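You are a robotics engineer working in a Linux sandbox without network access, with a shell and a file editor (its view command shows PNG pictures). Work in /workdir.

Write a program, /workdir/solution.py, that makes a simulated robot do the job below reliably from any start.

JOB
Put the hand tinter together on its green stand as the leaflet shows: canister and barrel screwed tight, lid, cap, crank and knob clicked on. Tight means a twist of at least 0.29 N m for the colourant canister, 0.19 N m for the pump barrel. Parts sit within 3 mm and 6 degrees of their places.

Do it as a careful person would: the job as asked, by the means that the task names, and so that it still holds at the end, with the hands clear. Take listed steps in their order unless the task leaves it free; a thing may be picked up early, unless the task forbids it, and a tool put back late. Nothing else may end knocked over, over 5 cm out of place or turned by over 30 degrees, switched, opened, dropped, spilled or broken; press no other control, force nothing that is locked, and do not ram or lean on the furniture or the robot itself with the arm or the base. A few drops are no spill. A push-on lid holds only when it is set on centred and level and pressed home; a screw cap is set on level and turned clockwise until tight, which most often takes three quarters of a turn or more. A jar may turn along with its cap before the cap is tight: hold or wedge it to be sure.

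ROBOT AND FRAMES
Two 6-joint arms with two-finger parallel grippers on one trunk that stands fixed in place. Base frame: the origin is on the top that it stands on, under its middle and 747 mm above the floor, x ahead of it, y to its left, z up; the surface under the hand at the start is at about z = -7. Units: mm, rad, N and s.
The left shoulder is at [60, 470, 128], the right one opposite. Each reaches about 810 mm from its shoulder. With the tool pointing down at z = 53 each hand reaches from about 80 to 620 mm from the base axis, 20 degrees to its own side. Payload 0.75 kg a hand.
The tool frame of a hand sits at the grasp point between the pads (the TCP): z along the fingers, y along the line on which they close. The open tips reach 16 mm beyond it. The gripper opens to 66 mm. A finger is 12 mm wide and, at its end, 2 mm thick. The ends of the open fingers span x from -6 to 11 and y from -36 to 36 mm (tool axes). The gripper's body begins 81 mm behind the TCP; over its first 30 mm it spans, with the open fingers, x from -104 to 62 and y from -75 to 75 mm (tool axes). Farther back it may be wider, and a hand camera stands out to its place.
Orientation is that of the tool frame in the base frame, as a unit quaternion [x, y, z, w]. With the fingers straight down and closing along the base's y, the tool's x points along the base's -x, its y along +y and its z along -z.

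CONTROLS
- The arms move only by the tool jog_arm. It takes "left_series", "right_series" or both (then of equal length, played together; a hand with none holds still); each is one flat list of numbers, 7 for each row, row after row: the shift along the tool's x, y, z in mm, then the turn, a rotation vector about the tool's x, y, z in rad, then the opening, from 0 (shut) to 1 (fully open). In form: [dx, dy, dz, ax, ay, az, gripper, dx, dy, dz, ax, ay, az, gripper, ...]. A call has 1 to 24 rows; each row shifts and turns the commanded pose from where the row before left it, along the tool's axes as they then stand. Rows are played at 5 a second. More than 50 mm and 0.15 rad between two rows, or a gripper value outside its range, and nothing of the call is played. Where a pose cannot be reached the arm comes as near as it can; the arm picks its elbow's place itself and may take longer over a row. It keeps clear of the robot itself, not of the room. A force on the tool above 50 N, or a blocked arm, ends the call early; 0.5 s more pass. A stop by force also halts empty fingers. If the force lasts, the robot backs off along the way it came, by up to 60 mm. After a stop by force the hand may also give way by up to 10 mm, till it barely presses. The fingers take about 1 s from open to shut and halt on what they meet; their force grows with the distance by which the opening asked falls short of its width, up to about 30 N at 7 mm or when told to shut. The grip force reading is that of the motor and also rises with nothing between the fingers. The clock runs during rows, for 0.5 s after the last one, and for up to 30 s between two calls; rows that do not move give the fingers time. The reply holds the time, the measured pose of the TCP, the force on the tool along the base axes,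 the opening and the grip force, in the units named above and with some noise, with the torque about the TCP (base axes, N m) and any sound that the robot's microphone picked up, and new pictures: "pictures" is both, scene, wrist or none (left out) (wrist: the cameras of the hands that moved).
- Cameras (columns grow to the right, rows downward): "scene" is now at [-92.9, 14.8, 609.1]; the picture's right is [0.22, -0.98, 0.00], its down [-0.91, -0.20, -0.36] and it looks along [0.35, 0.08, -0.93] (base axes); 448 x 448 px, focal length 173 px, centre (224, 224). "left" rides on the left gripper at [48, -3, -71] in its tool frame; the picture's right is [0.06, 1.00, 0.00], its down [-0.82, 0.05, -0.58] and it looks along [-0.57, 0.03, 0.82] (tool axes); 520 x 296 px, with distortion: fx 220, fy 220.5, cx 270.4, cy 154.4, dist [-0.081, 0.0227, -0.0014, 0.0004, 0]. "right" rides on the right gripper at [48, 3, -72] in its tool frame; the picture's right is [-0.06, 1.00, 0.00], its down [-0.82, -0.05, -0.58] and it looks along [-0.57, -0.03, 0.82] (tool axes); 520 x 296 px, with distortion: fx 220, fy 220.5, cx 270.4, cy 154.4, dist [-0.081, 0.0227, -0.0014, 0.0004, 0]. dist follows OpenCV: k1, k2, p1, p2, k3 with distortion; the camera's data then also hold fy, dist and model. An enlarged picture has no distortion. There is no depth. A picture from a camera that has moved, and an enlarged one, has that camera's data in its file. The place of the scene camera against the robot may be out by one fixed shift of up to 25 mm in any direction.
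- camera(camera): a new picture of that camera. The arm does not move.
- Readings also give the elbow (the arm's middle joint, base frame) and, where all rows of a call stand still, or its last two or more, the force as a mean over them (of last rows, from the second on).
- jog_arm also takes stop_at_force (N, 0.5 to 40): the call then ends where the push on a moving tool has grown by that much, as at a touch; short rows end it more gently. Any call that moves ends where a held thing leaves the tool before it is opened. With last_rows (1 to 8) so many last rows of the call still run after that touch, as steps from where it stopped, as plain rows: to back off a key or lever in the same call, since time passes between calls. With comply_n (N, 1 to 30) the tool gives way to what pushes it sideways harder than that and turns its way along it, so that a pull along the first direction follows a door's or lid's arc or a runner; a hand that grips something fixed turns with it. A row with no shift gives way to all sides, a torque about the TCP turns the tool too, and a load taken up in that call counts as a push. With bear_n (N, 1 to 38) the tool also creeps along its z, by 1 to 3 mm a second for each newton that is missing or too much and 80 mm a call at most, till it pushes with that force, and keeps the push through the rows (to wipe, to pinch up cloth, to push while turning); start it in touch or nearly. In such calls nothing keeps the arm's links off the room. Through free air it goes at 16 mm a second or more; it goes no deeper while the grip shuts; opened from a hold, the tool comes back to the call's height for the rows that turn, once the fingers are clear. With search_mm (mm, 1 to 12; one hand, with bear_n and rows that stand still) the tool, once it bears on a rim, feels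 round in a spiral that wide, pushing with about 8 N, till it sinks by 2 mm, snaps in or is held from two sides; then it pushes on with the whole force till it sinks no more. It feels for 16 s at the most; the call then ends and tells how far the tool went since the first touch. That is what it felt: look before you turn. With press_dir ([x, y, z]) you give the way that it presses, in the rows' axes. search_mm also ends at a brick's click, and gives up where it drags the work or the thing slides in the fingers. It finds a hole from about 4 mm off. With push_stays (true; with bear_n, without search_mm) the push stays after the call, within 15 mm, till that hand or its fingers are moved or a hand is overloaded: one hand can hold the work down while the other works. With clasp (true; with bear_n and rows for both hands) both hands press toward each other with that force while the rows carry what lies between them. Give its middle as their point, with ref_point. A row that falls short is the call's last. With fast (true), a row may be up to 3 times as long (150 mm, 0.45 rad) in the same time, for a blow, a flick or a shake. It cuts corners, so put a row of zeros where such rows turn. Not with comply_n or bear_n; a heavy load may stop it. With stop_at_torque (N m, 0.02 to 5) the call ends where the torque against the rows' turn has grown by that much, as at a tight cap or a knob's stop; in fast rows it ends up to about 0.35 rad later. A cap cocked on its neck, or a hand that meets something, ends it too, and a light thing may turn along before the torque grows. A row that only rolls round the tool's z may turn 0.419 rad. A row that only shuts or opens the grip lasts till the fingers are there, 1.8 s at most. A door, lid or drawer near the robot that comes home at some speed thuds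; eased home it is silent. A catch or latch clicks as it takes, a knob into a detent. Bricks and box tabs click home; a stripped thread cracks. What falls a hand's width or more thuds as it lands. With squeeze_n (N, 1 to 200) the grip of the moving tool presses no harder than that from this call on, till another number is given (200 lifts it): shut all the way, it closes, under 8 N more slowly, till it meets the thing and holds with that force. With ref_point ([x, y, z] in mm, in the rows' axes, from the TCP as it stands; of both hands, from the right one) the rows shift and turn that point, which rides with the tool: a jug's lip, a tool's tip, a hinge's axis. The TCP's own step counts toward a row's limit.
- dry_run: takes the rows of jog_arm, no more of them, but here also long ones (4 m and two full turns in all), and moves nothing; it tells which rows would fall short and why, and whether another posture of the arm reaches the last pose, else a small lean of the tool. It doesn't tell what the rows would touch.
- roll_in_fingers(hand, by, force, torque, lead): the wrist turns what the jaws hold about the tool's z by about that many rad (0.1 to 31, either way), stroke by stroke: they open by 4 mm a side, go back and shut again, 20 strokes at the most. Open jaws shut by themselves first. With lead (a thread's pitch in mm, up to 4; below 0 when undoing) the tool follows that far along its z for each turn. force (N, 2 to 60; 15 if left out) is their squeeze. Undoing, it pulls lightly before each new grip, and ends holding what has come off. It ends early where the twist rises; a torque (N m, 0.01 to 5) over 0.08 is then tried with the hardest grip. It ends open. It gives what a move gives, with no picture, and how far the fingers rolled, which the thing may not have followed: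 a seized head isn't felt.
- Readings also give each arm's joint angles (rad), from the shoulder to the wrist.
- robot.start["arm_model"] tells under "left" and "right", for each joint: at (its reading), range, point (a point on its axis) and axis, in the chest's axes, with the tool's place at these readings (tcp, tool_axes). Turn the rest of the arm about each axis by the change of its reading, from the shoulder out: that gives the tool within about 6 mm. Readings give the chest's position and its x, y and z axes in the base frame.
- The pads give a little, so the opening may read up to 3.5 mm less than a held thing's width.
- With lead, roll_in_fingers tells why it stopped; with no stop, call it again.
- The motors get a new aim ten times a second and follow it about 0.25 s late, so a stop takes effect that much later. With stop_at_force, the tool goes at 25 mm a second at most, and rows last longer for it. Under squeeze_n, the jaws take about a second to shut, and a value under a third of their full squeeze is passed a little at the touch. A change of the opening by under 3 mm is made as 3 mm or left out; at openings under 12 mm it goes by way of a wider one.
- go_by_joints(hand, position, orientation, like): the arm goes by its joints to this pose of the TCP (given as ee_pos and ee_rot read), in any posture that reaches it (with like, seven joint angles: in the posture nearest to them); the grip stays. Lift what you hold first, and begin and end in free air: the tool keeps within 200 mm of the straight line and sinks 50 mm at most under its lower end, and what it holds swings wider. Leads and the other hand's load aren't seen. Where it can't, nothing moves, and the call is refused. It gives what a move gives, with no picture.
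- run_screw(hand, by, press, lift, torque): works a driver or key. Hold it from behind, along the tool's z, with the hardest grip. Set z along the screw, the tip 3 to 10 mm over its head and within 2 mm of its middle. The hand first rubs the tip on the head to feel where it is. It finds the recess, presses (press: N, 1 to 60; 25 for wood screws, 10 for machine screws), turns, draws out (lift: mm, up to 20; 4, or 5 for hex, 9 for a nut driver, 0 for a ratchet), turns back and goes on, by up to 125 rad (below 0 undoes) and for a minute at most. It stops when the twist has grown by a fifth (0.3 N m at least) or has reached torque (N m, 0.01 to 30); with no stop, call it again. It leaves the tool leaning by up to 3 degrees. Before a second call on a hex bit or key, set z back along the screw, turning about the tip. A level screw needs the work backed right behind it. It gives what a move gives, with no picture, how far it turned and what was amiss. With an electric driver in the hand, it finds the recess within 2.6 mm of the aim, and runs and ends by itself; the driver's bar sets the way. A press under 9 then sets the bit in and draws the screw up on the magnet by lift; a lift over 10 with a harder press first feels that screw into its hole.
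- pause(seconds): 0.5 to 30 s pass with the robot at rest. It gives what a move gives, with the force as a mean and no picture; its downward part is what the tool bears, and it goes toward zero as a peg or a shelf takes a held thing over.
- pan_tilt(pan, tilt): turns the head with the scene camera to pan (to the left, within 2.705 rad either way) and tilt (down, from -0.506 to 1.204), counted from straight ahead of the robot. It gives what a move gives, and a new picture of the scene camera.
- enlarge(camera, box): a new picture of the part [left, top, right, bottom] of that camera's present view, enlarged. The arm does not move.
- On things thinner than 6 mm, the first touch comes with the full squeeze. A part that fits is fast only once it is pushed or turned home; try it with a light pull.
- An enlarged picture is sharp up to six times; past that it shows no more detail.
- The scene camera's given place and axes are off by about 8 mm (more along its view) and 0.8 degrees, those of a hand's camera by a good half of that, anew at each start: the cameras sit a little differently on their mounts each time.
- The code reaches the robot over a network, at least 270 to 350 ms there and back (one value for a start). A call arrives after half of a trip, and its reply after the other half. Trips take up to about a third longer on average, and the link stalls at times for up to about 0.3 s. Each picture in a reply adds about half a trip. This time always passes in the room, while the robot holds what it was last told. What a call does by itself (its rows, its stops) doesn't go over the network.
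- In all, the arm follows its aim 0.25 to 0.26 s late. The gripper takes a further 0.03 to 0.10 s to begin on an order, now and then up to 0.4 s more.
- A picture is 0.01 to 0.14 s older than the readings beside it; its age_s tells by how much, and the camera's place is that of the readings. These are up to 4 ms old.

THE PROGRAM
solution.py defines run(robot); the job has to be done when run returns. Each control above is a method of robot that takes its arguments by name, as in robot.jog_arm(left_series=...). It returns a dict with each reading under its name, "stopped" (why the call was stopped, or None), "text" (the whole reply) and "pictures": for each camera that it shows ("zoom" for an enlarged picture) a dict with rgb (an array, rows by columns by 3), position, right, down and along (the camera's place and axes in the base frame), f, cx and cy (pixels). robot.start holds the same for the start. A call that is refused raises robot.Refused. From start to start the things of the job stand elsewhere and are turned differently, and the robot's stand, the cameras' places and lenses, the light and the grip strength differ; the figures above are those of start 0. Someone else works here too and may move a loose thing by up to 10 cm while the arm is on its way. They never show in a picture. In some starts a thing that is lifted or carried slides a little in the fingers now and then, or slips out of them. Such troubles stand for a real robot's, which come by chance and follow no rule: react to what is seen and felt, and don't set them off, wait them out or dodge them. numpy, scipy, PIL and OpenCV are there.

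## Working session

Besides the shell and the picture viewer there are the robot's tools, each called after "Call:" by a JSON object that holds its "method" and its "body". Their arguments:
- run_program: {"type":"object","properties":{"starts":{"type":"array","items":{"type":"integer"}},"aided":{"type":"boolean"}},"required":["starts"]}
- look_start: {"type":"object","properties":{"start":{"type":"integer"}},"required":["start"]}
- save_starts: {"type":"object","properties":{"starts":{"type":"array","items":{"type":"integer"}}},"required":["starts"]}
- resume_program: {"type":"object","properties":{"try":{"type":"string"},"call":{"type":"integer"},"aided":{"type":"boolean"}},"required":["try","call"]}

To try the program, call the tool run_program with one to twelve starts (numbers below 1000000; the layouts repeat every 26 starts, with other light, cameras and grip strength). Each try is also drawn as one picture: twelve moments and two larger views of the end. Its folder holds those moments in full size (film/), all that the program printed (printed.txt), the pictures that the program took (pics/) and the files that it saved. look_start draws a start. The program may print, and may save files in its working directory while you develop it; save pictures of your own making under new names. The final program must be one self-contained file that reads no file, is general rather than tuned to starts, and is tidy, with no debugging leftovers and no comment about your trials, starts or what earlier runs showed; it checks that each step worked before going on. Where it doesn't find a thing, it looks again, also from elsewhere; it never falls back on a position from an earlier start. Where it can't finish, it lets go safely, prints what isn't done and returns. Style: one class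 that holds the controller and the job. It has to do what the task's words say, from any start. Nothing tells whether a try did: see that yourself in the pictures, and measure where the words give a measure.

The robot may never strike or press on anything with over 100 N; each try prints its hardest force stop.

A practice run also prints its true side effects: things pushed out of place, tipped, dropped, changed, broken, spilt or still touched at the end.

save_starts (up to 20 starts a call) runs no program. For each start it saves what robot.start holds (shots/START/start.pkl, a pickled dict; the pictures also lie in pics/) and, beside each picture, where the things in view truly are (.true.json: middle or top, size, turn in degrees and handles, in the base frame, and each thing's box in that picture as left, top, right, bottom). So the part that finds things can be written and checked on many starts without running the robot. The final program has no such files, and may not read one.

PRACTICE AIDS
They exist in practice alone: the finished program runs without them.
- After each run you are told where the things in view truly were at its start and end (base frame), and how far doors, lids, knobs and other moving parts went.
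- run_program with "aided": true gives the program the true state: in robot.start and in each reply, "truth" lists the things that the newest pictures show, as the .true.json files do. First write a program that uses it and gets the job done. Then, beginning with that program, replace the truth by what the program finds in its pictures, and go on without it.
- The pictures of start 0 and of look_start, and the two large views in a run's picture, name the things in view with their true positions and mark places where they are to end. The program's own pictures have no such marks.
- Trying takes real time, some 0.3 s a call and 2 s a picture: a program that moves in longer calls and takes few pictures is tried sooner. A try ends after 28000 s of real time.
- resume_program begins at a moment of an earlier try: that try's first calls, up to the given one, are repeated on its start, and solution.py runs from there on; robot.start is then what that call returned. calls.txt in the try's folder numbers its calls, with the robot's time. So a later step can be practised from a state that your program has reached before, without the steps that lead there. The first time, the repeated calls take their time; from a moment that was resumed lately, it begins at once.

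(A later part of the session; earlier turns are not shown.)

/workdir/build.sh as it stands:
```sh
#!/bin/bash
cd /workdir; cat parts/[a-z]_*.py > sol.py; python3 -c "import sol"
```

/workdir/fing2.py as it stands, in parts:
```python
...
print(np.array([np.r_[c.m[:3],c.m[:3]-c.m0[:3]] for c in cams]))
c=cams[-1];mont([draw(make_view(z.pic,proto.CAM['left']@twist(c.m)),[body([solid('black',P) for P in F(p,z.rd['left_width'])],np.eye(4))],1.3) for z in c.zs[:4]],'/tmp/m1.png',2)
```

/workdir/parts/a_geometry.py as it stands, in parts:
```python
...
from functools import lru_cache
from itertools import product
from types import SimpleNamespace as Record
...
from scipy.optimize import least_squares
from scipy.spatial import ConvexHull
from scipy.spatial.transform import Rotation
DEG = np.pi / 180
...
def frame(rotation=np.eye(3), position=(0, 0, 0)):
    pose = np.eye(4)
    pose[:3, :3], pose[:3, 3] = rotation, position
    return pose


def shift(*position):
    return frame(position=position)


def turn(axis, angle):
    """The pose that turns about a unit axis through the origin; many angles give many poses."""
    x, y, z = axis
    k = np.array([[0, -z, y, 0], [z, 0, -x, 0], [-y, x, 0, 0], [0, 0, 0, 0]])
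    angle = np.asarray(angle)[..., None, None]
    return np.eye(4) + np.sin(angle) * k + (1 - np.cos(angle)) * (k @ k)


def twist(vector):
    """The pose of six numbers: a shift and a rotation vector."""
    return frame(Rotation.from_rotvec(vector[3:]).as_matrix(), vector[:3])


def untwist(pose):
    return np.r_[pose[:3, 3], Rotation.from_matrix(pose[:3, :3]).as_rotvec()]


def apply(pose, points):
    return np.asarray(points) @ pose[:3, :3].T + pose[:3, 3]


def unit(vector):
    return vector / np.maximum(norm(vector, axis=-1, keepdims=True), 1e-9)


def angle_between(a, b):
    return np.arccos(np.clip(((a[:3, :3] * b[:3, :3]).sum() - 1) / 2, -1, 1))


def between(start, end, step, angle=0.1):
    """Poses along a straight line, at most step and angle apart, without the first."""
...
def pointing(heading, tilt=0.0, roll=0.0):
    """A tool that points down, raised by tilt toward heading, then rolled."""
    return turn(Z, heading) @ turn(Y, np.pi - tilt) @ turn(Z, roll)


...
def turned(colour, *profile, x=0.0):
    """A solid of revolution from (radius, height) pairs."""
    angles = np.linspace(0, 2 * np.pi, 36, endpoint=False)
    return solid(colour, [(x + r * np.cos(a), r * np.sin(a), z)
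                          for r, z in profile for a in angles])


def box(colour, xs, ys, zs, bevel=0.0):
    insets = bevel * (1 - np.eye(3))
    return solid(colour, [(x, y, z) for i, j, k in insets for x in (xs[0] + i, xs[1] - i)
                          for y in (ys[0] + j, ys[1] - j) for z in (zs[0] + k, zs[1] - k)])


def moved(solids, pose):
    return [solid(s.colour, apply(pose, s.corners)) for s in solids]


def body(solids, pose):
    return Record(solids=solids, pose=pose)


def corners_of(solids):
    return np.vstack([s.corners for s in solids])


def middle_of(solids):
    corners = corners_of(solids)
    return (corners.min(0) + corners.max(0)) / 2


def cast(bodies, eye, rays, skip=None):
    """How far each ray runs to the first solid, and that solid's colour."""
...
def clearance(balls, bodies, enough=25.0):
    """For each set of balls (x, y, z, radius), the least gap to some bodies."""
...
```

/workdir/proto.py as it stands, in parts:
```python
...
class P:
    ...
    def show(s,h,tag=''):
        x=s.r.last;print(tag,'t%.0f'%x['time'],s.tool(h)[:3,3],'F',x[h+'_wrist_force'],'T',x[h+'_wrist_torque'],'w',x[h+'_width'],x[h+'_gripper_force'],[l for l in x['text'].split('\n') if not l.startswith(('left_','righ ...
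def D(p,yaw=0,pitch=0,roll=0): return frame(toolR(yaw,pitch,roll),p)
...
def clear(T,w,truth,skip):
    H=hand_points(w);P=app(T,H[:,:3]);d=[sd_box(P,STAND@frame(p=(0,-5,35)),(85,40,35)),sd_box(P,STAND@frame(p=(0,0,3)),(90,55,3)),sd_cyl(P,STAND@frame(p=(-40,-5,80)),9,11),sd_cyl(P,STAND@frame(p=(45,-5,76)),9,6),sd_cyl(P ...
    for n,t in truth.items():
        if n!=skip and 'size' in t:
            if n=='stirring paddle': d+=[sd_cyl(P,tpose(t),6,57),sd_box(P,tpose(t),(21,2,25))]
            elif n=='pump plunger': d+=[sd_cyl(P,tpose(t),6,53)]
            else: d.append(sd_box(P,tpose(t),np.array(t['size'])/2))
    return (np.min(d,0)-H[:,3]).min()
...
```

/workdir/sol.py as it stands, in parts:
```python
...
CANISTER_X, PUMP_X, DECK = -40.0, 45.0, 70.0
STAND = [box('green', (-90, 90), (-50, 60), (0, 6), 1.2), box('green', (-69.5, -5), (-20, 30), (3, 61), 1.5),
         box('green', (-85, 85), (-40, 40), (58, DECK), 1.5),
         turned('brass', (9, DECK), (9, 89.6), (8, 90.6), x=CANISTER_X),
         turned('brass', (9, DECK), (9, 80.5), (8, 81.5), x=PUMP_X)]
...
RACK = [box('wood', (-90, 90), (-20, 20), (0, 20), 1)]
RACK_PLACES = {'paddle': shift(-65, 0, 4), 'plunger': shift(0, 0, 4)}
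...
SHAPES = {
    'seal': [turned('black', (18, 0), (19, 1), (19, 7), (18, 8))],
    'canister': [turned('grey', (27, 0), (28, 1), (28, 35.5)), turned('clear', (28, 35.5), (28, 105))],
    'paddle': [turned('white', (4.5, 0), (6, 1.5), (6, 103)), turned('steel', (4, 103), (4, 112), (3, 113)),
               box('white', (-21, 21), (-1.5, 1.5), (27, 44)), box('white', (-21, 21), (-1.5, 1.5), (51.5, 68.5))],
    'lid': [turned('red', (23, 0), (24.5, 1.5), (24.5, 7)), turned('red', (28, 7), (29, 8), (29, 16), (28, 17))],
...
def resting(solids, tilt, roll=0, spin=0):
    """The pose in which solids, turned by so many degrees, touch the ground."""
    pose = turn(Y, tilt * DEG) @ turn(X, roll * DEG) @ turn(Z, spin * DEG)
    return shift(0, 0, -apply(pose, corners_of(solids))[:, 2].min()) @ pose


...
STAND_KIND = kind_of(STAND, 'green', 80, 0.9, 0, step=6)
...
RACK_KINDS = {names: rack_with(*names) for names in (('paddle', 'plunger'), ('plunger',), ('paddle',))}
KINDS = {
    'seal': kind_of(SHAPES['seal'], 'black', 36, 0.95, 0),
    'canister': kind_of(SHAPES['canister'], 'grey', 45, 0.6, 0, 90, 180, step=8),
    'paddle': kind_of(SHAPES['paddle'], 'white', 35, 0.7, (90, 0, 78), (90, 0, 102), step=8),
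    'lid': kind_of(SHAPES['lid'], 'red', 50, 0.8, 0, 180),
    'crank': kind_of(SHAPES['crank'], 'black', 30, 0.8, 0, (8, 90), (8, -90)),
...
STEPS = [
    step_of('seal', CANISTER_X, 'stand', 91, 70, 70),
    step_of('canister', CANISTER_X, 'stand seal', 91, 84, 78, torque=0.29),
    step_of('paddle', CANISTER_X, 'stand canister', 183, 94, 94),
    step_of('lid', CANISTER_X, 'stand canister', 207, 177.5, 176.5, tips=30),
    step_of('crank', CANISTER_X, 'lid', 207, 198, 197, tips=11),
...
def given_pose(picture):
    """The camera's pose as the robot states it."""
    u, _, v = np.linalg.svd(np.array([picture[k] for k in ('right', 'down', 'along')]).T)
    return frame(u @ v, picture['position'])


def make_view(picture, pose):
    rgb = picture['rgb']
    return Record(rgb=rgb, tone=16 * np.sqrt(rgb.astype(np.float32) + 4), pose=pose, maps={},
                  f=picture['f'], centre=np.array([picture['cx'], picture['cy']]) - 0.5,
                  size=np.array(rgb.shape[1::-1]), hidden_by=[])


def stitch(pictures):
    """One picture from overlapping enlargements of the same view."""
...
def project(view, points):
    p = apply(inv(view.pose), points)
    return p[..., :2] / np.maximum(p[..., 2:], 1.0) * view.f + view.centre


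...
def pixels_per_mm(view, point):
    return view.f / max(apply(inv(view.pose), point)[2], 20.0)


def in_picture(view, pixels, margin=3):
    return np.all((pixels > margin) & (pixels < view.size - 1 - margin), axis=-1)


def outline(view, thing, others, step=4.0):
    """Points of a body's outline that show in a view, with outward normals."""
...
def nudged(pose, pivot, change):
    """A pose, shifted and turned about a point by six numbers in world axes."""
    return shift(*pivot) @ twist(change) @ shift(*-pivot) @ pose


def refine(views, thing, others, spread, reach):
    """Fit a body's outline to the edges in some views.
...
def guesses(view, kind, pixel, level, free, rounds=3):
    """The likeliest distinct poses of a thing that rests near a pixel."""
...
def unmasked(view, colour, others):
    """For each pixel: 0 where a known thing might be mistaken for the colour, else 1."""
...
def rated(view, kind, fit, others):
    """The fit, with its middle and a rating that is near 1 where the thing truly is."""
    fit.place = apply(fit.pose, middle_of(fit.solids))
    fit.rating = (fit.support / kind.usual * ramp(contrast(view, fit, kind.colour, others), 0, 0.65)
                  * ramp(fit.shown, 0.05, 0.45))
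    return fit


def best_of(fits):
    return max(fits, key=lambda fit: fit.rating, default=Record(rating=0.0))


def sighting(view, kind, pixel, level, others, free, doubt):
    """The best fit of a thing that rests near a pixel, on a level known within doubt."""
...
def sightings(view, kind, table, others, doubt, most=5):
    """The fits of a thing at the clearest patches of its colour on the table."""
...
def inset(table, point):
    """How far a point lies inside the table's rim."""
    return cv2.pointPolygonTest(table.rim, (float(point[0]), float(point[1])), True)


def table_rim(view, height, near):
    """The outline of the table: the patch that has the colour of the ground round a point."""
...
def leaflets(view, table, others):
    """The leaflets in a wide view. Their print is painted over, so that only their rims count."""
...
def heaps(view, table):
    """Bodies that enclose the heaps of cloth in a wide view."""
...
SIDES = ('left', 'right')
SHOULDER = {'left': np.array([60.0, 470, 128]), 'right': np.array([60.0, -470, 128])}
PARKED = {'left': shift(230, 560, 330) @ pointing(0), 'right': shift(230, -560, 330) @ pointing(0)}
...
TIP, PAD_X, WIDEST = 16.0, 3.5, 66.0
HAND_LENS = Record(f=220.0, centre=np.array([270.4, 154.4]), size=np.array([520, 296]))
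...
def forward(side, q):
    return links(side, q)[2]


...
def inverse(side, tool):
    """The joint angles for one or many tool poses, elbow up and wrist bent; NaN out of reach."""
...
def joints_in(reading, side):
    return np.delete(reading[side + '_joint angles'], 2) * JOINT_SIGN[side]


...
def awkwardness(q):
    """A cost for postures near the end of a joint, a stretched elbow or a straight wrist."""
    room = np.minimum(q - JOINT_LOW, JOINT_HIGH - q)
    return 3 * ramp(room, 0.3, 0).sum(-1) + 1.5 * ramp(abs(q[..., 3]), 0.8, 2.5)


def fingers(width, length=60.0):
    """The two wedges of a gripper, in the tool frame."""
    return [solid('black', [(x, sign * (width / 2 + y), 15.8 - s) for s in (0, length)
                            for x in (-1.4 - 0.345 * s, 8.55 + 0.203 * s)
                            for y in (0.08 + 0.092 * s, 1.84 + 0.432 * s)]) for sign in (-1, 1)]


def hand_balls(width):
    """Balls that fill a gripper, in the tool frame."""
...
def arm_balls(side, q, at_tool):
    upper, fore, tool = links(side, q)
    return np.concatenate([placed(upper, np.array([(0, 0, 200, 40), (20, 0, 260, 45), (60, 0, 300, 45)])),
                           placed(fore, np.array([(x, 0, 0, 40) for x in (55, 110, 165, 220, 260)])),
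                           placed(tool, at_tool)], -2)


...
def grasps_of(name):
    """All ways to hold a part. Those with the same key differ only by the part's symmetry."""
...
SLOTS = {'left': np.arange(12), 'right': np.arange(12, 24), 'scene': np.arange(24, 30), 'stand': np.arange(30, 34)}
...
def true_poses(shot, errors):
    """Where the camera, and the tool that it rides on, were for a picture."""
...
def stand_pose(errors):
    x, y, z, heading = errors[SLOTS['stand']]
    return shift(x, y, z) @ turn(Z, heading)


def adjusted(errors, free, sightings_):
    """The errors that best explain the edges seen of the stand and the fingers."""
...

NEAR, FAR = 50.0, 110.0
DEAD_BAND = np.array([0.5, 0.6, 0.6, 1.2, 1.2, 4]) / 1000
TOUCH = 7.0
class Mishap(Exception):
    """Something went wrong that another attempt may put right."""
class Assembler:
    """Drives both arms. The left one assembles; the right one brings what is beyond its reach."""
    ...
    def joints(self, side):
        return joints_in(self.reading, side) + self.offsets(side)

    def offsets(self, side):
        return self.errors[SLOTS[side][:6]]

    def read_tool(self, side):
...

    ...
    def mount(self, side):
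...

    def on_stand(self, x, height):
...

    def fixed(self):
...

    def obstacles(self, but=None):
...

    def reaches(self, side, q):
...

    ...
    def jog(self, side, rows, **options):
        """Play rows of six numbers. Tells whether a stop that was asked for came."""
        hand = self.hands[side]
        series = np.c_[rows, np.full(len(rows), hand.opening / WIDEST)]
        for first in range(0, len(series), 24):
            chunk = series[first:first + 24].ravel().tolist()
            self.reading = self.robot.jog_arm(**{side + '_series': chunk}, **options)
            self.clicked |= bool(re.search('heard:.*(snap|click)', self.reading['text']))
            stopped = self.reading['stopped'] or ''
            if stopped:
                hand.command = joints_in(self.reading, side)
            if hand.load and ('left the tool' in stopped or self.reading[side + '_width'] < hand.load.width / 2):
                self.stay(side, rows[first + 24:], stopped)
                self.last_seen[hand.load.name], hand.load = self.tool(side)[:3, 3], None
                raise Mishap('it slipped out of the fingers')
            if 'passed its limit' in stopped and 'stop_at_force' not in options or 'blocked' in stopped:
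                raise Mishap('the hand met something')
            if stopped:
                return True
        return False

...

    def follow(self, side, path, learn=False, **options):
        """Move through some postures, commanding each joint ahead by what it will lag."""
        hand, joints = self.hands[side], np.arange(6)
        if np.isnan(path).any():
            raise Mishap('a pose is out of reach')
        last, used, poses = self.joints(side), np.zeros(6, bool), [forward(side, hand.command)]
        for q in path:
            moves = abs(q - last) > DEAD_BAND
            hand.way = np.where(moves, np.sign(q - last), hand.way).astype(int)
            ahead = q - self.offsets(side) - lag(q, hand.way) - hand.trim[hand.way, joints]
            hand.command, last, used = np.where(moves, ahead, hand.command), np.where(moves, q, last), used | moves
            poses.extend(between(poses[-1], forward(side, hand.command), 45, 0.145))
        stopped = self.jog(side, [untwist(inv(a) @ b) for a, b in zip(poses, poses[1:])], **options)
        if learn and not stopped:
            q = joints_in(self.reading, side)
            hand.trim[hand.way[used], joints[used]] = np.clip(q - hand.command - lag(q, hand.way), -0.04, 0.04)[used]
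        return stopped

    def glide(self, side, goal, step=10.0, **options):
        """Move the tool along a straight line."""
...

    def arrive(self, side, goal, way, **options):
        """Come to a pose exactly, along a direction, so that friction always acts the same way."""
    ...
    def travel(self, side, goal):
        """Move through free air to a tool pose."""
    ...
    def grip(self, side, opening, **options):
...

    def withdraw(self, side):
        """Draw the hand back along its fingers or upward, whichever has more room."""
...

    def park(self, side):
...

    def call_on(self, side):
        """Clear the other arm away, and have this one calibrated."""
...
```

```bash
cd /workdir && python3 - <<'E'
p='parts/f_control.py';s=open(p).read()
a=s.index("            if stopped:\n                hand.command");b=s.index('    def follow')
s=s[:a]+'''            if stopped:
                hand.command = joints_in(self.reading, side)
                break
        if hand.load and ('left the tool' in stopped or self.reading[side + '_width'] < hand.load.width / 2):
            self.last_seen[hand.load.name], hand.load = self.tool(side)[:3, 3], None
            raise Mishap('it slipped out of the fingers')
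        if 'passed its limit' in stopped or 'blocked' in stopped:
            raise Mishap('the hand met something')
        return bool(stopped)

'''+s[b:]
open(p,'w').write(s)
E
cat > parts/g_seeing.py <<'E'
    # ------------------------------------------------------------ seeing

    def shoot(self, camera, window):
        picture = self.robot.enlarge(camera=camera, box=[int(v) for v in window])['pictures']['zoom']
        return self.shot_of(camera, picture)

    def shot_of(self, camera, picture):
        shot = Record(camera=camera, picture=picture, given=given_pose(picture))
        if camera != 'scene':
            shot.q, shot.tool = joints_in(self.reading, camera), self.read_tool(camera)
            shot.fingers = fingers(self.reading[camera + '_width'])
        return shot

    def view_of(self, shot):
        camera, tool = true_poses(shot, self.errors)
        view = make_view(shot.picture, camera)
        view.shot, view.hidden_by = shot, [] if tool is None else [body(shot.fingers, tool)]
        return view

    def look(self, side, centre, radius):
        """A hand camera's view of a ball."""
        lens = Record(pose=self.tool(side) @ self.mount(side), **vars(HAND_LENS))
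        half = np.clip(1.1 * radius * pixels_per_mm(lens, centre), 30, 148) * lens.size / lens.size[1]
        middle = np.clip(project(lens, centre), half, lens.size - half)
        return self.view_of(self.shoot(side, np.r_[middle - half, middle + half]))

    def shoot_table(self, wide=False):
        """A sharp picture from the head of the middle of the table, or of all of it."""
        lefts, tops = (range(0, 349, 87), (95, 182, 269)) if wide else ((50, 140, 230), (122, 212))
        tiles = [self.shoot('scene', (x, y, x + 100, y + 100)).picture for x in lefts for y in tops]
        return self.shot_of('scene', stitch(tiles))

    def vantages(self, side, target, distances, margin):
        """Free postures from which a hand's camera sees a point beyond the fingertips."""
        radial = np.arctan2(*(target - SHOULDER[side])[1::-1])
        attitudes = [(0, 0), (0, -20), *product(range(-70, 71, 35), (20, 35, 50))]
        heading, tilt, roll, far = np.array([(*a, r, d) for a in attitudes for r in range(-160, 161, 40)
                                             for d in distances], float).T
        tools = pointing(radial + heading * DEG, tilt * DEG, roll * DEG)
        ahead = self.mount(side)[:3, 3] + far[:, None] * unit(np.array([-0.3, 0, 1]))
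        tools[:, :3, 3] = target - np.einsum('nij,nj->ni', tools[:, :3, :3], ahead)
        q = inverse(side, tools)
        return q[self.room(side, q) > margin]

    def calibrate(self, side, free, evidence):
        """Measure an arm's errors by looking at the stand from postures that differ widely."""
        self.grip(side, WIDEST)
        target = apply(stand_pose(self.errors), middle_of(STAND))
        options = self.vantages(side, target, (250, 290) if side == 'left' else (280, 340, 400, 470), 24)
        options = options[(awkwardness(options) < 3) & (forward(side, options)[:, 2, 3] > 175)]
        visited, shots = [], []
        while len(options) and len(shots) < 8 and len(visited) < 14:
            novelty = np.min([norm((options - q) * (3, 3, 3, 1, 2, 1), axis=1) for q in visited] or [0], 0)
            visited.append(options[np.argmax(novelty - 0.25 * abs(options - self.joints(side)).max(1))])
            try:
                self.travel(side, forward(side, visited[-1]))
            except Mishap:
                continue
            view = self.look(side, target, 110)
            fit = self.stand_in(view)
            if fit.support > 0.55 and fit.shown > 0.4:
                shots.append(view.shot)
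                evidence.append((view.shot, STAND, fit.matches[0]))
                self.adjust(free, evidence)
        if len(shots) < 4:
            raise Mishap(f'the {side} hand does not see the stand')
        for shot in shots[::2]:
            view = self.view_of(shot)
            fit = refine([view], view.hidden_by.pop(), [], [3, 3, 3, 0.01, 0.01, 0.01], 3)
            evidence += [(shot, shot.fingers, m) for m in fit.matches if fit.support > 0.4]
        self.adjust(free, evidence)
        self.hands[side].calibrated = True

    def adjust(self, free, evidence):
        self.errors = adjusted(self.errors, free, evidence)
        self.mounted['stand'] = body(STAND, stand_pose(self.errors))
        self.table.height = stand_pose(self.errors)[2, 3]

    def stand_in(self, view):
        """Fit the stand in a view whose own pose may be some degrees off."""
        stand = stand_pose(self.errors)
        rests = frame(stand[:3, :3]) @ turn(Z, np.arange(-8, 9, 4) * DEG)
        kind = Record(**{**vars(STAND_KIND), 'rests': rests})
        pixel = project(view, apply(stand, middle_of(STAND)))
        poses = [stand, *guesses(view, kind, pixel, stand[2, 3], unmasked(view, 'green', []))]
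        return max((refine([view], body(STAND, pose), [], [15, 15, 15, 0.06, 0.06, 0.06], 8) for pose in poses),
                   key=lambda fit: fit.support)

    def get_ready(self):
        """Find the stand and the furniture, calibrate the left arm, and find the parts."""
        for side in SIDES:
            self.glide(side, PARKED[side], 30)
        wide = self.shot_of('scene', self.robot.pan_tilt(pan=0.0, tilt=1.2)['pictures']['scene'])
        for whole in (False, True):
            shot = self.shoot_table(whole)
            stand = best_of(sightings(self.view_of(shot), STAND_KIND, self.table, self.trunk, 25, most=3))
            if stand.rating > 0.6:
                break
        else:
            raise Mishap('the stand is not to be seen')
        evidence, free = [(shot, STAND, stand.matches[0])], np.r_[SLOTS['scene'], SLOTS['stand']]
        self.adjust(free, evidence)
        self.map_room(self.view_of(wide))
        self.furniture.append(body([box('', (-100, 700), (-400, 700), (0, 125))], np.eye(4)))
        self.calibrate('left', np.r_[SLOTS['left'], free], evidence)
        self.map_room(self.view_of(wide))
        self.survey(self.view_of(shot), self.to_do())

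    def map_room(self, view):
        self.table.rim = None
        self.furniture = leaflets(view, self.table, self.trunk) + heaps(view, self.table.height)
        self.table.rim = table_rim(view, self.table.height, stand_pose(self.errors)[:3, 3])

    def to_do(self):
        return [step.name for step in STEPS if step.name not in self.mounted]

    def note(self, name, fit):
        self.loose[name], self.last_seen[name] = fit, fit.place

    def survey(self, view, names):
        """Search a whole view for some parts. Where two fit the same spot, the better takes it."""
        for name in names:
            self.loose.pop(name, None)
        if set(names) & set(RACK_PLACES):
            self.find_rack(view)
        others = self.obstacles()
        found = [(name, fit) for name in names if name not in self.loose
                 for fit in sightings(view, KINDS[name], self.table, others, 5) if fit.rating > 0.55]
        for name, fit in sorted(found, key=lambda pair: -pair[1].rating):
            taken = clearance(np.r_[fit.place, 0][None, None], self.obstacles())[0] < 1
            refuted = view.shot.camera == 'scene' and any(
                other == name and norm(fit.place - place) < 12 for other, place in self.false_places)
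            if name not in self.loose and not taken and not refuted:
                self.note(name, fit)

    def find_rack(self, view):
        """Find the rack by what stands in it, and note those parts."""
        rods = [name for name in self.to_do() if name in RACK_PLACES]
        others = [b for b in self.obstacles() if not any(b.solids is s for s in (RACK, *map(SHAPES.get, rods)))]
        for names, kind in RACK_KINDS.items():
            rack = best_of(sightings(view, kind, self.table, others, 5, most=3) if set(names) <= set(rods) else [])
            if rack.rating > 0.65:
                self.rack = [body(RACK, rack.pose)]
                for name in names:
                    rod = refine([view], body(SHAPES[name], rack.pose @ RACK_PLACES[name]), others + self.rack,
                                 [0.7, 0.7, 0.5, 0.01, 0.01, 0.001 if KINDS[name].is_round else 0.05], 2.5)
                    rod.place, rod.level = apply(rod.pose, middle_of(rod.solids)), None
                    if rod.support > 0.3:
                        self.note(name, rod)
                return

    def look_over(self, side, name, radius):
        """Look at a part from nearby, and bring it and what lies round it up to date."""
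        view, missing = self.look(side, self.loose[name].place, radius), []
        for other, old in list(self.loose.items()):
            kind, others = KINDS[other], self.obstacles(other)
            if other != name and (norm(old.place - self.last_seen[name]) > 130 or outline(view, old, others).shown < 0.7):
                continue
            if old.level is None:
                missing.append(other)
                continue
            pixel = project(view, apply(old.pose, middle_of([s for s in kind.solids if s.colour == kind.colour])))
            fit = sighting(view, kind, pixel, old.level, others, unmasked(view, kind.colour, self.fixed()), 4)
            if fit.rating > 0.55:
                self.note(other, fit)
            else:
                missing.append(other)
        before = {other: self.loose[other] for other in missing}
        self.survey(view, missing)
        if name not in self.loose:
            self.false_places.append((name, before.pop(name).place))
        self.loose = {**before, **self.loose}

    def search(self, name):
        """Find a part again: from the head, then with the hands' cameras where the head cannot see."""
        for side in SIDES:
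            self.park(side)
        for whole in (False, True):
            known, view = dict(self.loose), self.view_of(self.shoot_table(whole))
            self.survey(view, self.to_do())
            self.loose = {**known, **self.loose}
            if name in self.loose:
                return
        points = np.array([(x, y, self.table.height + 10) for x in range(-150, 750, 20) for y in range(-600, 750, 20)])
        points = points[[inset(self.table, p) > -10 for p in points]]
        points = points[clearance(np.c_[points, np.zeros(len(points))][:, None], self.fixed()) > 5]

        def visible(camera):
            gaps = points - camera.pose[:3, 3]
            depth, _ = cast(self.obstacles() + camera.hidden_by, camera.pose[:3, 3], unit(gaps))
            seen = (depth > norm(gaps, axis=1)) & in_picture(camera, project(camera, points), 25)
            return seen & (cKDTree(points[~seen]).query(points)[0] > 21)

        origin = self.last_seen.get(name, stand_pose(self.errors)[:3, 3])
        chance = np.where(visible(view), 0.05, 1) * np.exp(-norm((points - origin)[:, :2], axis=1) / 150)
        for _ in range(14):
            near = cKDTree(points).query_ball_point(points, 60)
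            best = np.argmax([chance[i].sum() for i in near])
            for side in SIDES:
                options = self.vantages(side, points[best], (220, 300), 20)
                if len(options):
                    self.call_on(side)
                    self.grip(side, WIDEST)
                    tools = forward(side, self.random.permutation(options)[:25])
                    cameras = [Record(pose=tool @ self.mount(side), hidden_by=[body(fingers(WIDEST), tool)],
                                      **vars(HAND_LENS)) for tool in tools]
                    seen = [visible(c) & (norm(points - c.pose[:3, 3], axis=1) < 380) for c in cameras]
                    pick = np.argmax([chance[s].sum() for s in seen])
                    self.travel(side, tools[pick])
                    self.survey(self.look(side, points[best], 300), [n for n in self.to_do() if n not in self.loose])
                    chance[seen[pick]] *= 0.03
                    break
            chance[near[best]] *= 0.3
            if name in self.loose:
                return
        self.false_places.clear()
        raise Mishap('it is not to be seen')

E
cat > parts/h_job.py <<'E'
    # ------------------------------------------------------------ choosing a grasp

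    def ease(self, side, name, pose, rise):
        """How well each grasp of a part at a pose can be come to, and left upward by rise."""
        grasps = grasps_of(name)
        tools = pose @ grasps.tools
        index = np.flatnonzero((tools[:, 2, 2] < -0.3) & (abs(tools[:, 2, 1]) < 0.55))
        tools = tools[index]
        q = inverse(side, np.array([tools, tools @ shift(0, 0, -20), tools @ shift(0, 0, -NEAR),
                                    shift(0, 0, min(rise / 2, 25)) @ tools, shift(0, 0, rise) @ tools]))
        score, others = np.full(len(index), -np.inf), self.obstacles(name)
        for opening in np.unique(grasps.opening):
            some = np.flatnonzero(self.reaches(side, q).all(0) & (grasps.opening[index] == opening))
            balls = arm_balls(side, q[:, some], hand_balls(opening))
            above, slim = balls[..., 2] - balls[..., 3] - self.table.height, balls[..., 3] < 11
            high = np.where(slim, above - min(self.sunk(name, pose), 0) > 1.2, above > 4).all((0, 2))
            some, balls = some[high], balls[:, high]
            if len(some):
                slim = balls[0, 0, :, 3] < 11
                tips = clearance(balls[:, :, slim], others, 8).min(0)
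                rest = clearance(balls[:, :, ~slim], others, 16).min(0)
                score[some] = np.where((tips > 1) & (rest > 1), 1.5 * (tips - 8) + 0.8 * (rest - 16), -np.inf)
        score -= awkwardness(q).max(0) + 8 * abs(tools[:, 2, 1])
        for bad in self.bad_grasps:
            score -= [5 * (norm(bad[:3, 3] - t[:3, 3]) < 25 and angle_between(bad, t) < 25 * DEG) for t in tools]
        good = score > -np.inf
        return Record(side=side, pose=pose, rise=rise, index=index[good], score=score[good], q=q[0, good])

    def sunk(self, name, pose):
        """The height of a part's lowest point over the table; below zero by the error of measurement."""
        return apply(pose, corners_of(SHAPES[name]))[:, 2].min() - self.table.height

    def carry(self, name, here, there):
        """The best way to take a part from one pose to another in one grip."""
        grasps = grasps_of(name)
        if not len(here.index) or not len(there.index):
            return Record(score=-np.inf)
        start = here.score - grasps.cost[here.index] - 1.5 * np.sqrt(abs(here.q - self.joints(here.side)).max(1))
        total = start[:, None] + there.score - 0.5 * abs(here.q[:, None] - there.q).max(2)
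        total[grasps.key[here.index, None] != grasps.key[there.index]] = -np.inf
        i, j = np.unravel_index(total.argmax(), total.shape)
        first, second = here.index[i], there.index[j]
        return Record(score=total[i, j], name=name, side=here.side, rise=here.rise, goal=there.pose, direct=False,
                      tool=here.pose @ grasps.tools[first], grasp=grasps.tools[second],
                      width=grasps.width[first], opening=grasps.opening[first])

    def plan(self, step):
        """How to move a part next: to its place, or to a spot where it can be gripped better."""
        name, pose = step.name, self.loose[step.name].pose
        entry = self.on_stand(step.x, step.entry)[:3, 3] - pose[:3, 3]
        rise = max(45, entry[2] + 12) if norm(entry[:2]) < 30 else 45
        home = self.ease('left', name, self.on_stand(step.x, step.rest), step.entry - step.rest + HOVER)
        here = [self.ease('left', name, pose, rise)]
        best = self.carry(name, here[0], home)
        best.direct = True
        if best.score < -20:
            here = [h for h in (*here, self.ease('right', name, pose, rise)) if len(h.index)]
            for spot, rest in product(self.free_spots(name) if here else [], set_downs(name)):
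                between_ = self.ease('left', name, shift(*spot) @ rest, 45)
                onward = self.carry(name, between_, home).score
                for h in here:
                    option = self.carry(name, h, between_ if h.side == 'left' else
                                        self.ease('right', name, between_.pose, 45))
                    option.score += max(onward, -40) / 2 - 6 - 3 * (rest[2, 2] < 0.9)
                    best = max(best, option, key=lambda o: o.score)
        if best.score == -np.inf:
            del self.loose[name]
            raise Mishap('no hand can get at it')
        return best

    def free_spots(self, name):
        """A few open places on the table, between the part and the stand."""
        points = np.array([(x, y, self.table.height) for x in range(120, 480, 30) for y in range(-150, 480, 30)])
        room = np.minimum(clearance(np.c_[points + 10 * Z, np.zeros(len(points))][:, None], self.obstacles(name), 110),
                          [inset(self.table, p) - 30 for p in points])
        merit = room - 0.08 * norm(points - self.loose[name].place, axis=1)
        merit[room < norm(np.ptp(corners_of(SHAPES[name]), axis=0)) / 2 + 5] = -np.inf
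        chosen = []
        while len(chosen) < 5 and merit.max() > -np.inf:
            chosen.append(points[merit.argmax()])
            merit[norm(points - chosen[-1], axis=1) < 100] = -np.inf
        return chosen

    # ------------------------------------------------------------ handling

    def reach_for(self, step):
        """Bring a hand before a part, looking at it on the way, and return the plan that still holds."""
        if step.name not in self.loose:
            self.search(step.name)
        looked = None
        for count in range(7):
            plan = self.plan(step)
            side, before = plan.side, plan.tool @ shift(0, 0, -NEAR)
            left = untwist(inv(self.tool(side)) @ before)
            if looked == side and norm(left[:3]) < 12 + 2 * count and norm(left[3:]) < 0.3:
                return plan
            self.call_on(side)
            if self.hands[side].opening != plan.opening:
                self.grip(side, plan.opening)
            far = plan.tool @ shift(0, 0, -FAR)
            first = looked != side and self.room(side, inverse(side, far[None]))[0] > 10
            self.travel(side, far if first else before)
            size = norm(np.ptp(corners_of(SHAPES[step.name]), axis=0))
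            self.look_over(side, step.name, 110 if looked != side else 25 + size / 2)
            looked = side
            if step.name not in self.loose:
                raise Mishap('it is not where it was seen')
        raise Mishap('its place stays unsure')

    def take(self, plan):
        side, hand = plan.side, self.hands[plan.side]
        if hand.opening != plan.opening:
            self.grip(side, plan.opening)
        self.bad_grasps.append(plan.tool)
        self.glide(side, plan.tool @ shift(0, 0, 5 - NEAR), 6, learn=True)
        touched = self.arrive(side, plan.tool @ shift(0, 0, -18), plan.tool[:3, 2], stop_at_force=2 * TOUCH)
        for back in (10, 4, 0):
            touched = touched or self.glide(side, plan.tool @ shift(0, 0, -back), 3, learn=True, stop_at_force=TOUCH)
        if touched:
            if norm(self.tool(side)[:3, 3] - plan.tool[:3, 3]) > 5:
                raise Mishap('the fingers met something')
            self.glide(side, shift(0, 0, 1) @ self.tool(side))
        self.grip(side, 0, squeeze_n=SOFT_SQUEEZE if plan.name == 'seal' else FULL_SQUEEZE)
        del self.loose[plan.name]
        if not -5 < self.reading[side + '_width'] - plan.width < 2:
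            raise Mishap('the grip missed')
        pose = inv(self.tool(side)) @ plan.tool
        pose[1, 3] = 0
        hand.load = Record(name=plan.name, solids=SHAPES[plan.name], width=plan.width, opening=plan.opening,
                           pose=pose @ inv(plan.grasp))
        lifted = shift(0, 0, plan.rise) @ self.tool(side)
        if self.glide(side, lifted, 5, stop_at_force=25):
            raise Mishap('it is caught')
        self.bad_grasps.pop()

    def check_load(self, side, view):
        """Measure how the part lies between the fingers."""
        load, tool = self.hands[side].load, self.tool(side)
        kind, local = KINDS[load.name], Record(**vars(view))
        local.pose, local.hidden_by = inv(tool) @ view.pose, [body(view.shot.fingers, np.eye(4))]
        others = [body(b.solids, inv(tool) @ b.pose) for b in self.mounted.values()]

        def fit_from(slide, swing, spread):
            pose = nudged(load.pose, np.array([PAD_X, 0, 11]), np.r_[-slide * tool[2, :3] * (1, 0, 1), swing * DEG * Y])
            fit = refine([local], body(load.solids, pose), others, [spread, 1, spread, 0.03, spread / 25, 0.04], 3)
            fit.rating = fit.support / kind.usual
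            return fit

        fit = fit_from(0, 0, 2)
        if fit.rating < 0.8:
            fit = best_of([fit] + [fit_from(*start, 4) for start in product((0, 3, 7, 12, 18), (0, -12, 12, -26, 26))])
        if fit.rating < 0.5:
            raise Mishap('it does not show well between the fingers')
        load.pose = fit.pose
        return fit

    def lower(self, side, pose):
        """Lower the load to a pose until it touches. Returns how far above it the load has stayed."""
        load = self.hands[side].load
        height = np.inf
        for _ in range(4):
            before = height
            goal = pose @ inv(load.pose)
            for above in (*np.arange(self.tool(side)[2, 3] - goal[2, 3] - 12, 4, -18), -3):
                stopped = self.glide(side, shift(0, 0, above) @ goal, 2 if above < 0 else 3, stop_at_force=TOUCH)
                if stopped:
                    break
            height = (self.tool(side) @ load.pose)[2, 3] - pose[2, 3]
            if not stopped or height < SHORT or before - height < 1.5:
                break
        return height

    def let_go(self, side):
        hand = self.hands[side]
        load, hand.load = hand.load, None
        pose = self.tool(side) @ load.pose
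        self.last_seen[load.name] = pose[:3, 3]
        if self.reading[side + '_wrist_force'][2] > TOUCH:
            self.glide(side, shift(0, 0, 0.7) @ self.tool(side))
        self.grip(side, load.opening)
        self.withdraw(side)
        return pose

    def set_down(self, side, pose):
        """Put the load on the table."""
        load = self.hands[side].load
        self.travel(side, shift(0, 0, 35) @ pose @ inv(load.pose))
        self.check_load(side, self.look(side, apply(self.tool(side) @ load.pose, middle_of(load.solids)), 60))
        self.glide(side, shift(0, 0, 14) @ pose @ inv(load.pose), 6, learn=True)
        self.lower(side, shift(0, 0, -2) @ pose)
        pose = self.let_go(side)
        self.note(load.name, Record(solids=load.solids, pose=pose, level=self.table.height,
                                    place=apply(pose, middle_of(load.solids))))

    def fetch(self, step):
        """Get a part into the left hand, held so that it can go to its place."""
        for _ in range(5):
            plan = self.reach_for(step)
            self.take(plan)
            if plan.direct:
                return
            self.set_down(plan.side, plan.goal)
        raise Mishap('no good grip was found')

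    # ------------------------------------------------------------ assembling

    def check_base(self, step, view, others):
        """Measure where what a part goes on lies, as this posture of the arm sees it."""
        stand = stand_pose(self.errors)
        solids = [s for name in step.on for s in moved(self.mounted[name].solids, inv(stand) @ self.mounted[name].pose)]
        others = others + [b for name, b in self.mounted.items() if name not in step.on]
        fit = refine([view], body(solids, stand), others, [2, 2, 1.5, 0.002, 0.002, 0.002], 3)
        self.bias = (fit.pose @ shift(step.x, 0, step.rest) - stand @ shift(step.x, 0, step.rest))[:3, 3]
        if fit.support < 0.4:
            self.bias = np.zeros(3)
        return fit

    def insert(self, step):
        """Set the part in the left hand on its place, and let go."""
        load = self.hands['left'].load
        self.clicked = False
        for _ in range(3):
            self.travel('left', self.on_stand(step.x, step.entry + HOVER) @ inv(load.pose))
            view = self.look_at_column(step, step.entry + HOVER)
            self.check_load('left', view)
            self.check_base(step, view, [body(load.solids, self.tool('left') @ load.pose)])
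            start, end = (self.on_stand(step.x, height) for height in (step.entry + 4, step.rest))
            self.check_way(start @ inv(load.pose), end @ inv(load.pose))
            self.arrive('left', start @ inv(load.pose), -Z)
            short = self.lower('left', end)
            if short > SHORT and not self.clicked:
                self.jog('left', np.zeros((2, 6)), bear_n=6, search_mm=4, press_dir=(-self.tool('left')[2, :3]).tolist())
                self.hands['left'].command = joints_in(self.reading, 'left')
                end[:2, 3] = (self.tool('left') @ load.pose)[:2, 3]
                short = self.lower('left', end)
            if short < SHORT or self.clicked:
                self.let_go('left')
                return
            self.glide('left', shift(0, 0, step.entry + HOVER - step.rest - short) @ self.tool('left'), 5)
        raise Mishap('it does not go in')

    def check_way(self, start, end):
        """Make sure that the hand, as it holds the part now, can go from one pose to another."""
        q = inverse('left', between(start, end, 15))
        balls = hand_balls(self.hands['left'].load.opening)
        if not self.reaches('left', q).all() or clearance(arm_balls('left', q, balls), self.obstacles()).min() < -2:
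            raise Mishap('it has moved too far between the fingers')

    def look_at_column(self, step, foot):
        low, high = min(foot, step.entry) - 30, foot + corners_of(SHAPES[step.name])[:, 2].max()
        low = min(low, step.rest) if step.entry - step.rest < 50 else low
        return self.look_at('left', apply(self.on_stand(step.x, 0), turned('', (36, low), (36, high)).corners))

    def inspect(self, step, height):
        """Whether a part is seen to stand on its place, with its foot at a height."""
        kind, view = KINDS[step.name], self.look_at_column(step, height)
        self.check_base(step, view, [body(kind.solids, self.on_stand(step.x, height))])
        place, others = self.on_stand(step.x, height), list(self.mounted.values())

        def fit_from(above, spread):
            fit = refine([view], body(kind.solids, shift(0, 0, above) @ place), others,
                         [spread, spread, 4, spread / 30, spread / 30, 0.001 if kind.is_round else 0.15], 4)
            return rated(view, kind, fit, others)

        fit = best_of(fit_from(above, 1.5) for above in np.arange(0, step.entry - height + 4, 6)[:5])
        error = untwist(inv(place) @ fit.pose)
        fit.error = error
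        if fit.rating > 0.55 and norm(error[:2]) < 3 and error[2] < 3.5 and abs(error[5]) < 4 * DEG:
            return fit
        if fit.rating > 0.55:
            fit.level = fit.pose[2, 3]
            self.note(step.name, fit)
        return None

    def upright_poses(self, tool, opening, heights):
        """A tool pose rolled all round its z axis, and the room that each has at some heights."""
        q = np.tile(inverse('left', tool), (59, 1))
        q[:, 5] = np.linspace(-2.9, 2.9, 59) + self.offsets('left')[5]
        tools = forward('left', q)
        return tools, np.min([self.room('left', inverse('left', shift(0, 0, h) @ tools), opening) for h in heights], 0)

    def screw(self, step):
        """Turn a part clockwise, stroke by stroke, until the twist shows that it is tight."""
        turned_by = 0.0
        for width, height, squeeze in SCREW_GRIPS[step.name]:
            opening = min(WIDEST, width + 12)

            def upright():
                sunk = min(turned_by * LEAD, step.rest - step.home)
                return self.on_stand(step.x, step.rest - sunk + height + TIP) @ pointing(0)

            tools, room = self.upright_poses(upright(), opening, (-6 if turned_by == 0 else 0, 0, 25))
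            runs = [list(run) for free, run in groupby(range(len(room)), lambda i: room[i] > 2) if free]
            run = max(runs, key=len, default=[])
            if len(run) < 3:
                continue
            stroke, facing = 0.1 * (len(run) - 1), tools[run[0], :3, :3]
            self.grip('left', opening)
            top = corners_of(SHAPES[step.name])[:, 2].max()
            self.travel('left', shift(0, 0, top - height + 25) @ frame(facing, upright()[:3, 3]))
            limit = max(turned_by, TURNS) + 2
            while turned_by < limit:
                if self.arrive('left', frame(facing, upright()[:3, 3]), -Z, stop_at_force=2 * TOUCH):
                    raise Mishap('the fingers met something')
                self.grip('left', 0, squeeze_n=squeeze)
                if not -5 < self.reading['left_width'] - width < 2:
                    raise Mishap('it is not between the fingers')
                start = self.joints('left')[5]
                tight = self.roll(min(stroke, limit - turned_by + 0.2), 0.2 if turned_by + stroke < TURNS - 1.5 else 0.1,
                                  LEAD if turned_by < TURNS else 0, stop_at_torque=1.25 * step.torque)
                gone = self.joints('left')[5] - start
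                turned_by += max(gone, 0.1)
                self.grip('left', opening)
                if tight and turned_by > TURNS - 2:
                    self.glide('left', shift(0, 0, top - height + 35) @ self.tool('left'))
                    return
                self.roll(-gone, 0.35, 0)
            self.glide('left', shift(0, 0, top - height + 25) @ self.tool('left'))
        raise Mishap('it does not get tight')

    def roll(self, angle, step, lead, **options):
        """Turn the left hand about its own axis, going along it by lead for each rad."""
        hand, count = self.hands['left'], int(abs(angle) / step) + 1
        row = np.array([0, 0, lead, 0, 0, 1]) * angle / count
        hand.command = inverse('left', forward('left', hand.command) @ twist(row * (count, count, count, 0, 0, 0)))
        hand.command[5] += angle
        hand.way[5] = np.sign(angle)
        return self.jog('left', np.tile(row, (count, 1)), **options)

    def press(self, step):
        """Press a part home with the fingertips, until it clicks."""
        top = self.on_stand(step.x, step.rest + corners_of(SHAPES[step.name][:1 if step.name == 'crank' else 2])[:, 2].max())
        tools = top @ pointing(np.arange(0, 360, 10) * DEG) @ shift(-PAD_X, 0, -TIP)
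        q = inverse('left', np.array([tools, shift(0, 0, 30) @ tools]))
        room = clearance(arm_balls('left', np.nan_to_num(q[0]), hand_balls(step.tips)[hand_balls(0)[:, 3] > 2]),
                         self.obstacles() + [body(SHAPES[step.name], self.on_stand(step.x, step.rest))], 12)
        merit = np.where(self.reaches('left', q).all(0) & (room > 0),
                         room - awkwardness(q[0]) - abs(q[0] - self.joints('left')).max(1), -np.inf)
        if merit.max() == -np.inf:
            raise Mishap('there is no room to press it')
        tool = tools[merit.argmax()]
        self.grip('left', step.tips)
        self.mounted[step.name] = body(SHAPES[step.name], self.on_stand(step.x, step.rest))
        try:
            self.travel('left', shift(0, 0, 30) @ tool)
        finally:
            del self.mounted[step.name]
        self.arrive('left', shift(0, 0, 6) @ tool, -Z, stop_at_force=2 * TOUCH)
        self.glide('left', shift(0, 0, -3) @ tool, 2, stop_at_force=TOUCH)
        for force in (15, 25, 33, 38):
            if not self.clicked:
                self.jog('left', np.zeros((6, 6)), bear_n=force)
        self.hands['left'].command = joints_in(self.reading, 'left')
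        self.withdraw('left')
        if not self.clicked:
            raise Mishap('it does not click')

    def face(self, step):
        """Bring the open left hand over a part's place."""
        self.call_on('left')
        self.grip('left', WIDEST)
        top = step.entry + corners_of(SHAPES[step.name])[:, 2].max()
        target = self.on_stand(step.x, step.rest + corners_of(SHAPES[step.name])[:, 2].max())[:3, 3]
        self.furniture.append(body([turned('', (30, DECK), (30, min(top, 240)))], self.on_stand(step.x, 0)))
        try:
            options = self.vantages('left', target, (150, 190), 12)
            if not len(options):
                raise Mishap('its place cannot be looked at')
            cost = awkwardness(options) + abs(options - self.joints('left')).max(1) + 8 * forward('left', options)[:, 2, 2]
            self.travel('left', forward('left', options[cost.argmin()]))
        finally:
            self.furniture.pop()

    def recover(self):
        """After a mishap: put down what is still held, and draw the hands clear."""
        for side, hand in self.hands.items():
            if hand.load:
                self.put_away(side)
            elif norm(self.tool(side)[:3, 3] - PARKED[side][:3, 3]) > 60:
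                if hand.opening == 0:
                    self.grip(side, min(WIDEST, self.reading[side + '_width'] + 12))
                self.withdraw(side)

    def put_away(self, side):
        """Lay the load on a free spot of the table, as it is held, feeling for the table."""
        load, tool = self.hands[side].load, self.tool(side)
        try:
            self.withdraw(side)
            self.last_seen[load.name] = tool[:3, 3]
            below = apply(frame(tool[:3, :3]) @ load.pose, corners_of(load.solids))[:, 2].min()
            goals = np.array([shift(*spot + (30 - below) * Z) @ turn(Z, angle) @ frame(tool[:3, :3])
                              for spot in self.free_spots(load.name) for angle in (0, 0.7, -0.7, 1.5, -1.5)])
            room = self.room(side, inverse(side, goals.reshape(-1, 4, 4)))
            if len(room) and room.max() > 5:
                self.travel(side, goals[room.argmax()])
                self.glide(side, shift(0, 0, -45) @ self.tool(side), 3, stop_at_force=TOUCH)
        finally:
            if self.hands[side].load:
                self.let_go(side)

    def fit_part(self, step, again):
        """One attempt at a step of the leaflet."""
        placed_ = False
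        if again and step.name not in self.loose:
            self.face(step)
            placed_ = self.inspect(step, step.rest) or step.torque and self.inspect(step, step.home)
        if not placed_:
            self.fetch(step)
            self.insert(step)
            if not self.inspect(step, step.rest) and not self.clicked:
                raise Mishap('it does not sit on its place')
        self.loose.pop(step.name, None)
        if step.torque:
            self.screw(step)
            if not self.inspect(step, step.home):
                raise Mishap('it is not screwed down')
        if step.tips and not self.clicked:
            self.press(step)
        self.mounted[step.name] = body(SHAPES[step.name], stand_pose(self.errors) @ shift(step.x, 0, step.home))

    def try_step(self, step):
        for attempt in range(ATTEMPTS):
            try:
                if attempt:
                    self.recover()
                self.fit_part(step, attempt > 0)
                return
            except (Mishap, self.robot.Refused) as trouble:
                print(f'{step.name}: {trouble}')
        raise Mishap(f'the {step.name} could not be fitted')

    def run(self):
        try:
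            self.get_ready()
            for step in STEPS:
                self.try_step(step)
        except (Mishap, self.robot.Refused) as trouble:
            print(f'Giving up: {trouble}. Not done: {", ".join(self.to_do())}.')
        for finish in (self.recover, lambda: self.park('left'), lambda: self.park('right')):
            try:
                finish()
            except (Mishap, self.robot.Refused) as trouble:
                print(f'While clearing the hands: {trouble}')


def run(robot):
    Assembler(robot).run()
E
python3 - <<'E'
import re
p='/workdir/parts/f_control.py';s=open(p).read()
s=s.replace("NEAR, FAR = 50.0, 110.0\n",'''NEAR, FAR, HOVER = 50.0, 110.0, 24.0  # from where the hand looks before it grips, and before it inserts
SHORT = 2.7  # a part that stops this far above its rest has not gone in
SOFT_SQUEEZE, FULL_SQUEEZE = 10, 200
TURNS, LEAD = 6 * np.pi, 1 / np.pi  # both threads: three turns of 2 mm
SCREW_GRIPS = {'canister': [(56, 85, 22), (56, 85, FULL_SQUEEZE)],  # width, height of the tips, squeeze
               'barrel': [(30, 75, FULL_SQUEEZE), (36, 25, FULL_SQUEEZE)]}
ATTEMPTS = 8
''')
open(p,'w').write(s)
p='/workdir/parts/g_seeing.py';s=open(p).read()
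a=s.index('    def look(self');b=s.index('    def shoot_table')
s=s[:a]+'''    def look_at(self, side, points):
        """A hand camera's view, enlarged as far as it still holds some points."""
        lens = Record(pose=self.tool(side) @ self.mount(side), **vars(HAND_LENS))
        pixels = np.clip(project(lens, points), 0, lens.size)
        half = np.clip((np.ptp(pixels, axis=0) / lens.size).max(), 0.2, 1) * lens.size / 2
        middle = np.clip((pixels.min(0) + pixels.max(0)) / 2, half, lens.size - half)
        return self.view_of(self.shoot(side, np.r_[middle - half, middle + half]))

    def look(self, side, centre, radius):
        across = (self.tool(side) @ self.mount(side))[:3, :2].T
        return self.look_at(side, centre + 1.1 * radius * np.r_[across, -across])

'''+s[b:]
open(p,'w').write(s)
p='/workdir/parts/e_arm.py';s=open(p).read()
s+='''
def set_downs(name):
    """The attitudes in which a part may be put on the table. Lid and cap also tip upright from their rim."""
    solids = SHAPES[name]
    lying = {'lid': [(75,)], 'cap': [(72,)], 'seal': [], 'collar': [], 'crank': [(8, 90), (8, -90)],
             'paddle': [(90, 0, 78)], 'barrel': [(92.6,)], 'plunger': [(93.8,)], 'knob': [(70,), (90,)]}.get(name, [(90,)])
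    upright = [] if name == 'paddle' else [turn(Z, yaw * DEG) for yaw in range(0, 360, 90 if name == 'crank' else 360)]
    poses = upright + [turn(Z, yaw * DEG) @ resting(solids, *a) for a in lying for yaw in range(0, 360, 45)]
    return [shift(*-apply(pose, middle_of(solids))[:2], 0) @ pose for pose in poses]

'''
open(p,'w').write(s)
p='/workdir/parts/h_job.py';s=open(p).read()
s=s.replace("points - self.loose[name].place","points - self.last_seen[name]")
open(p,'w').write(s)
E
sed -i 's/^from itertools import product/from itertools import groupby, product/; s/import ConvexHull/import ConvexHull, cKDTree/' parts/a_geometry.py; ./build.sh; wc -l sol.py
```

```text
1703 sol.py
```

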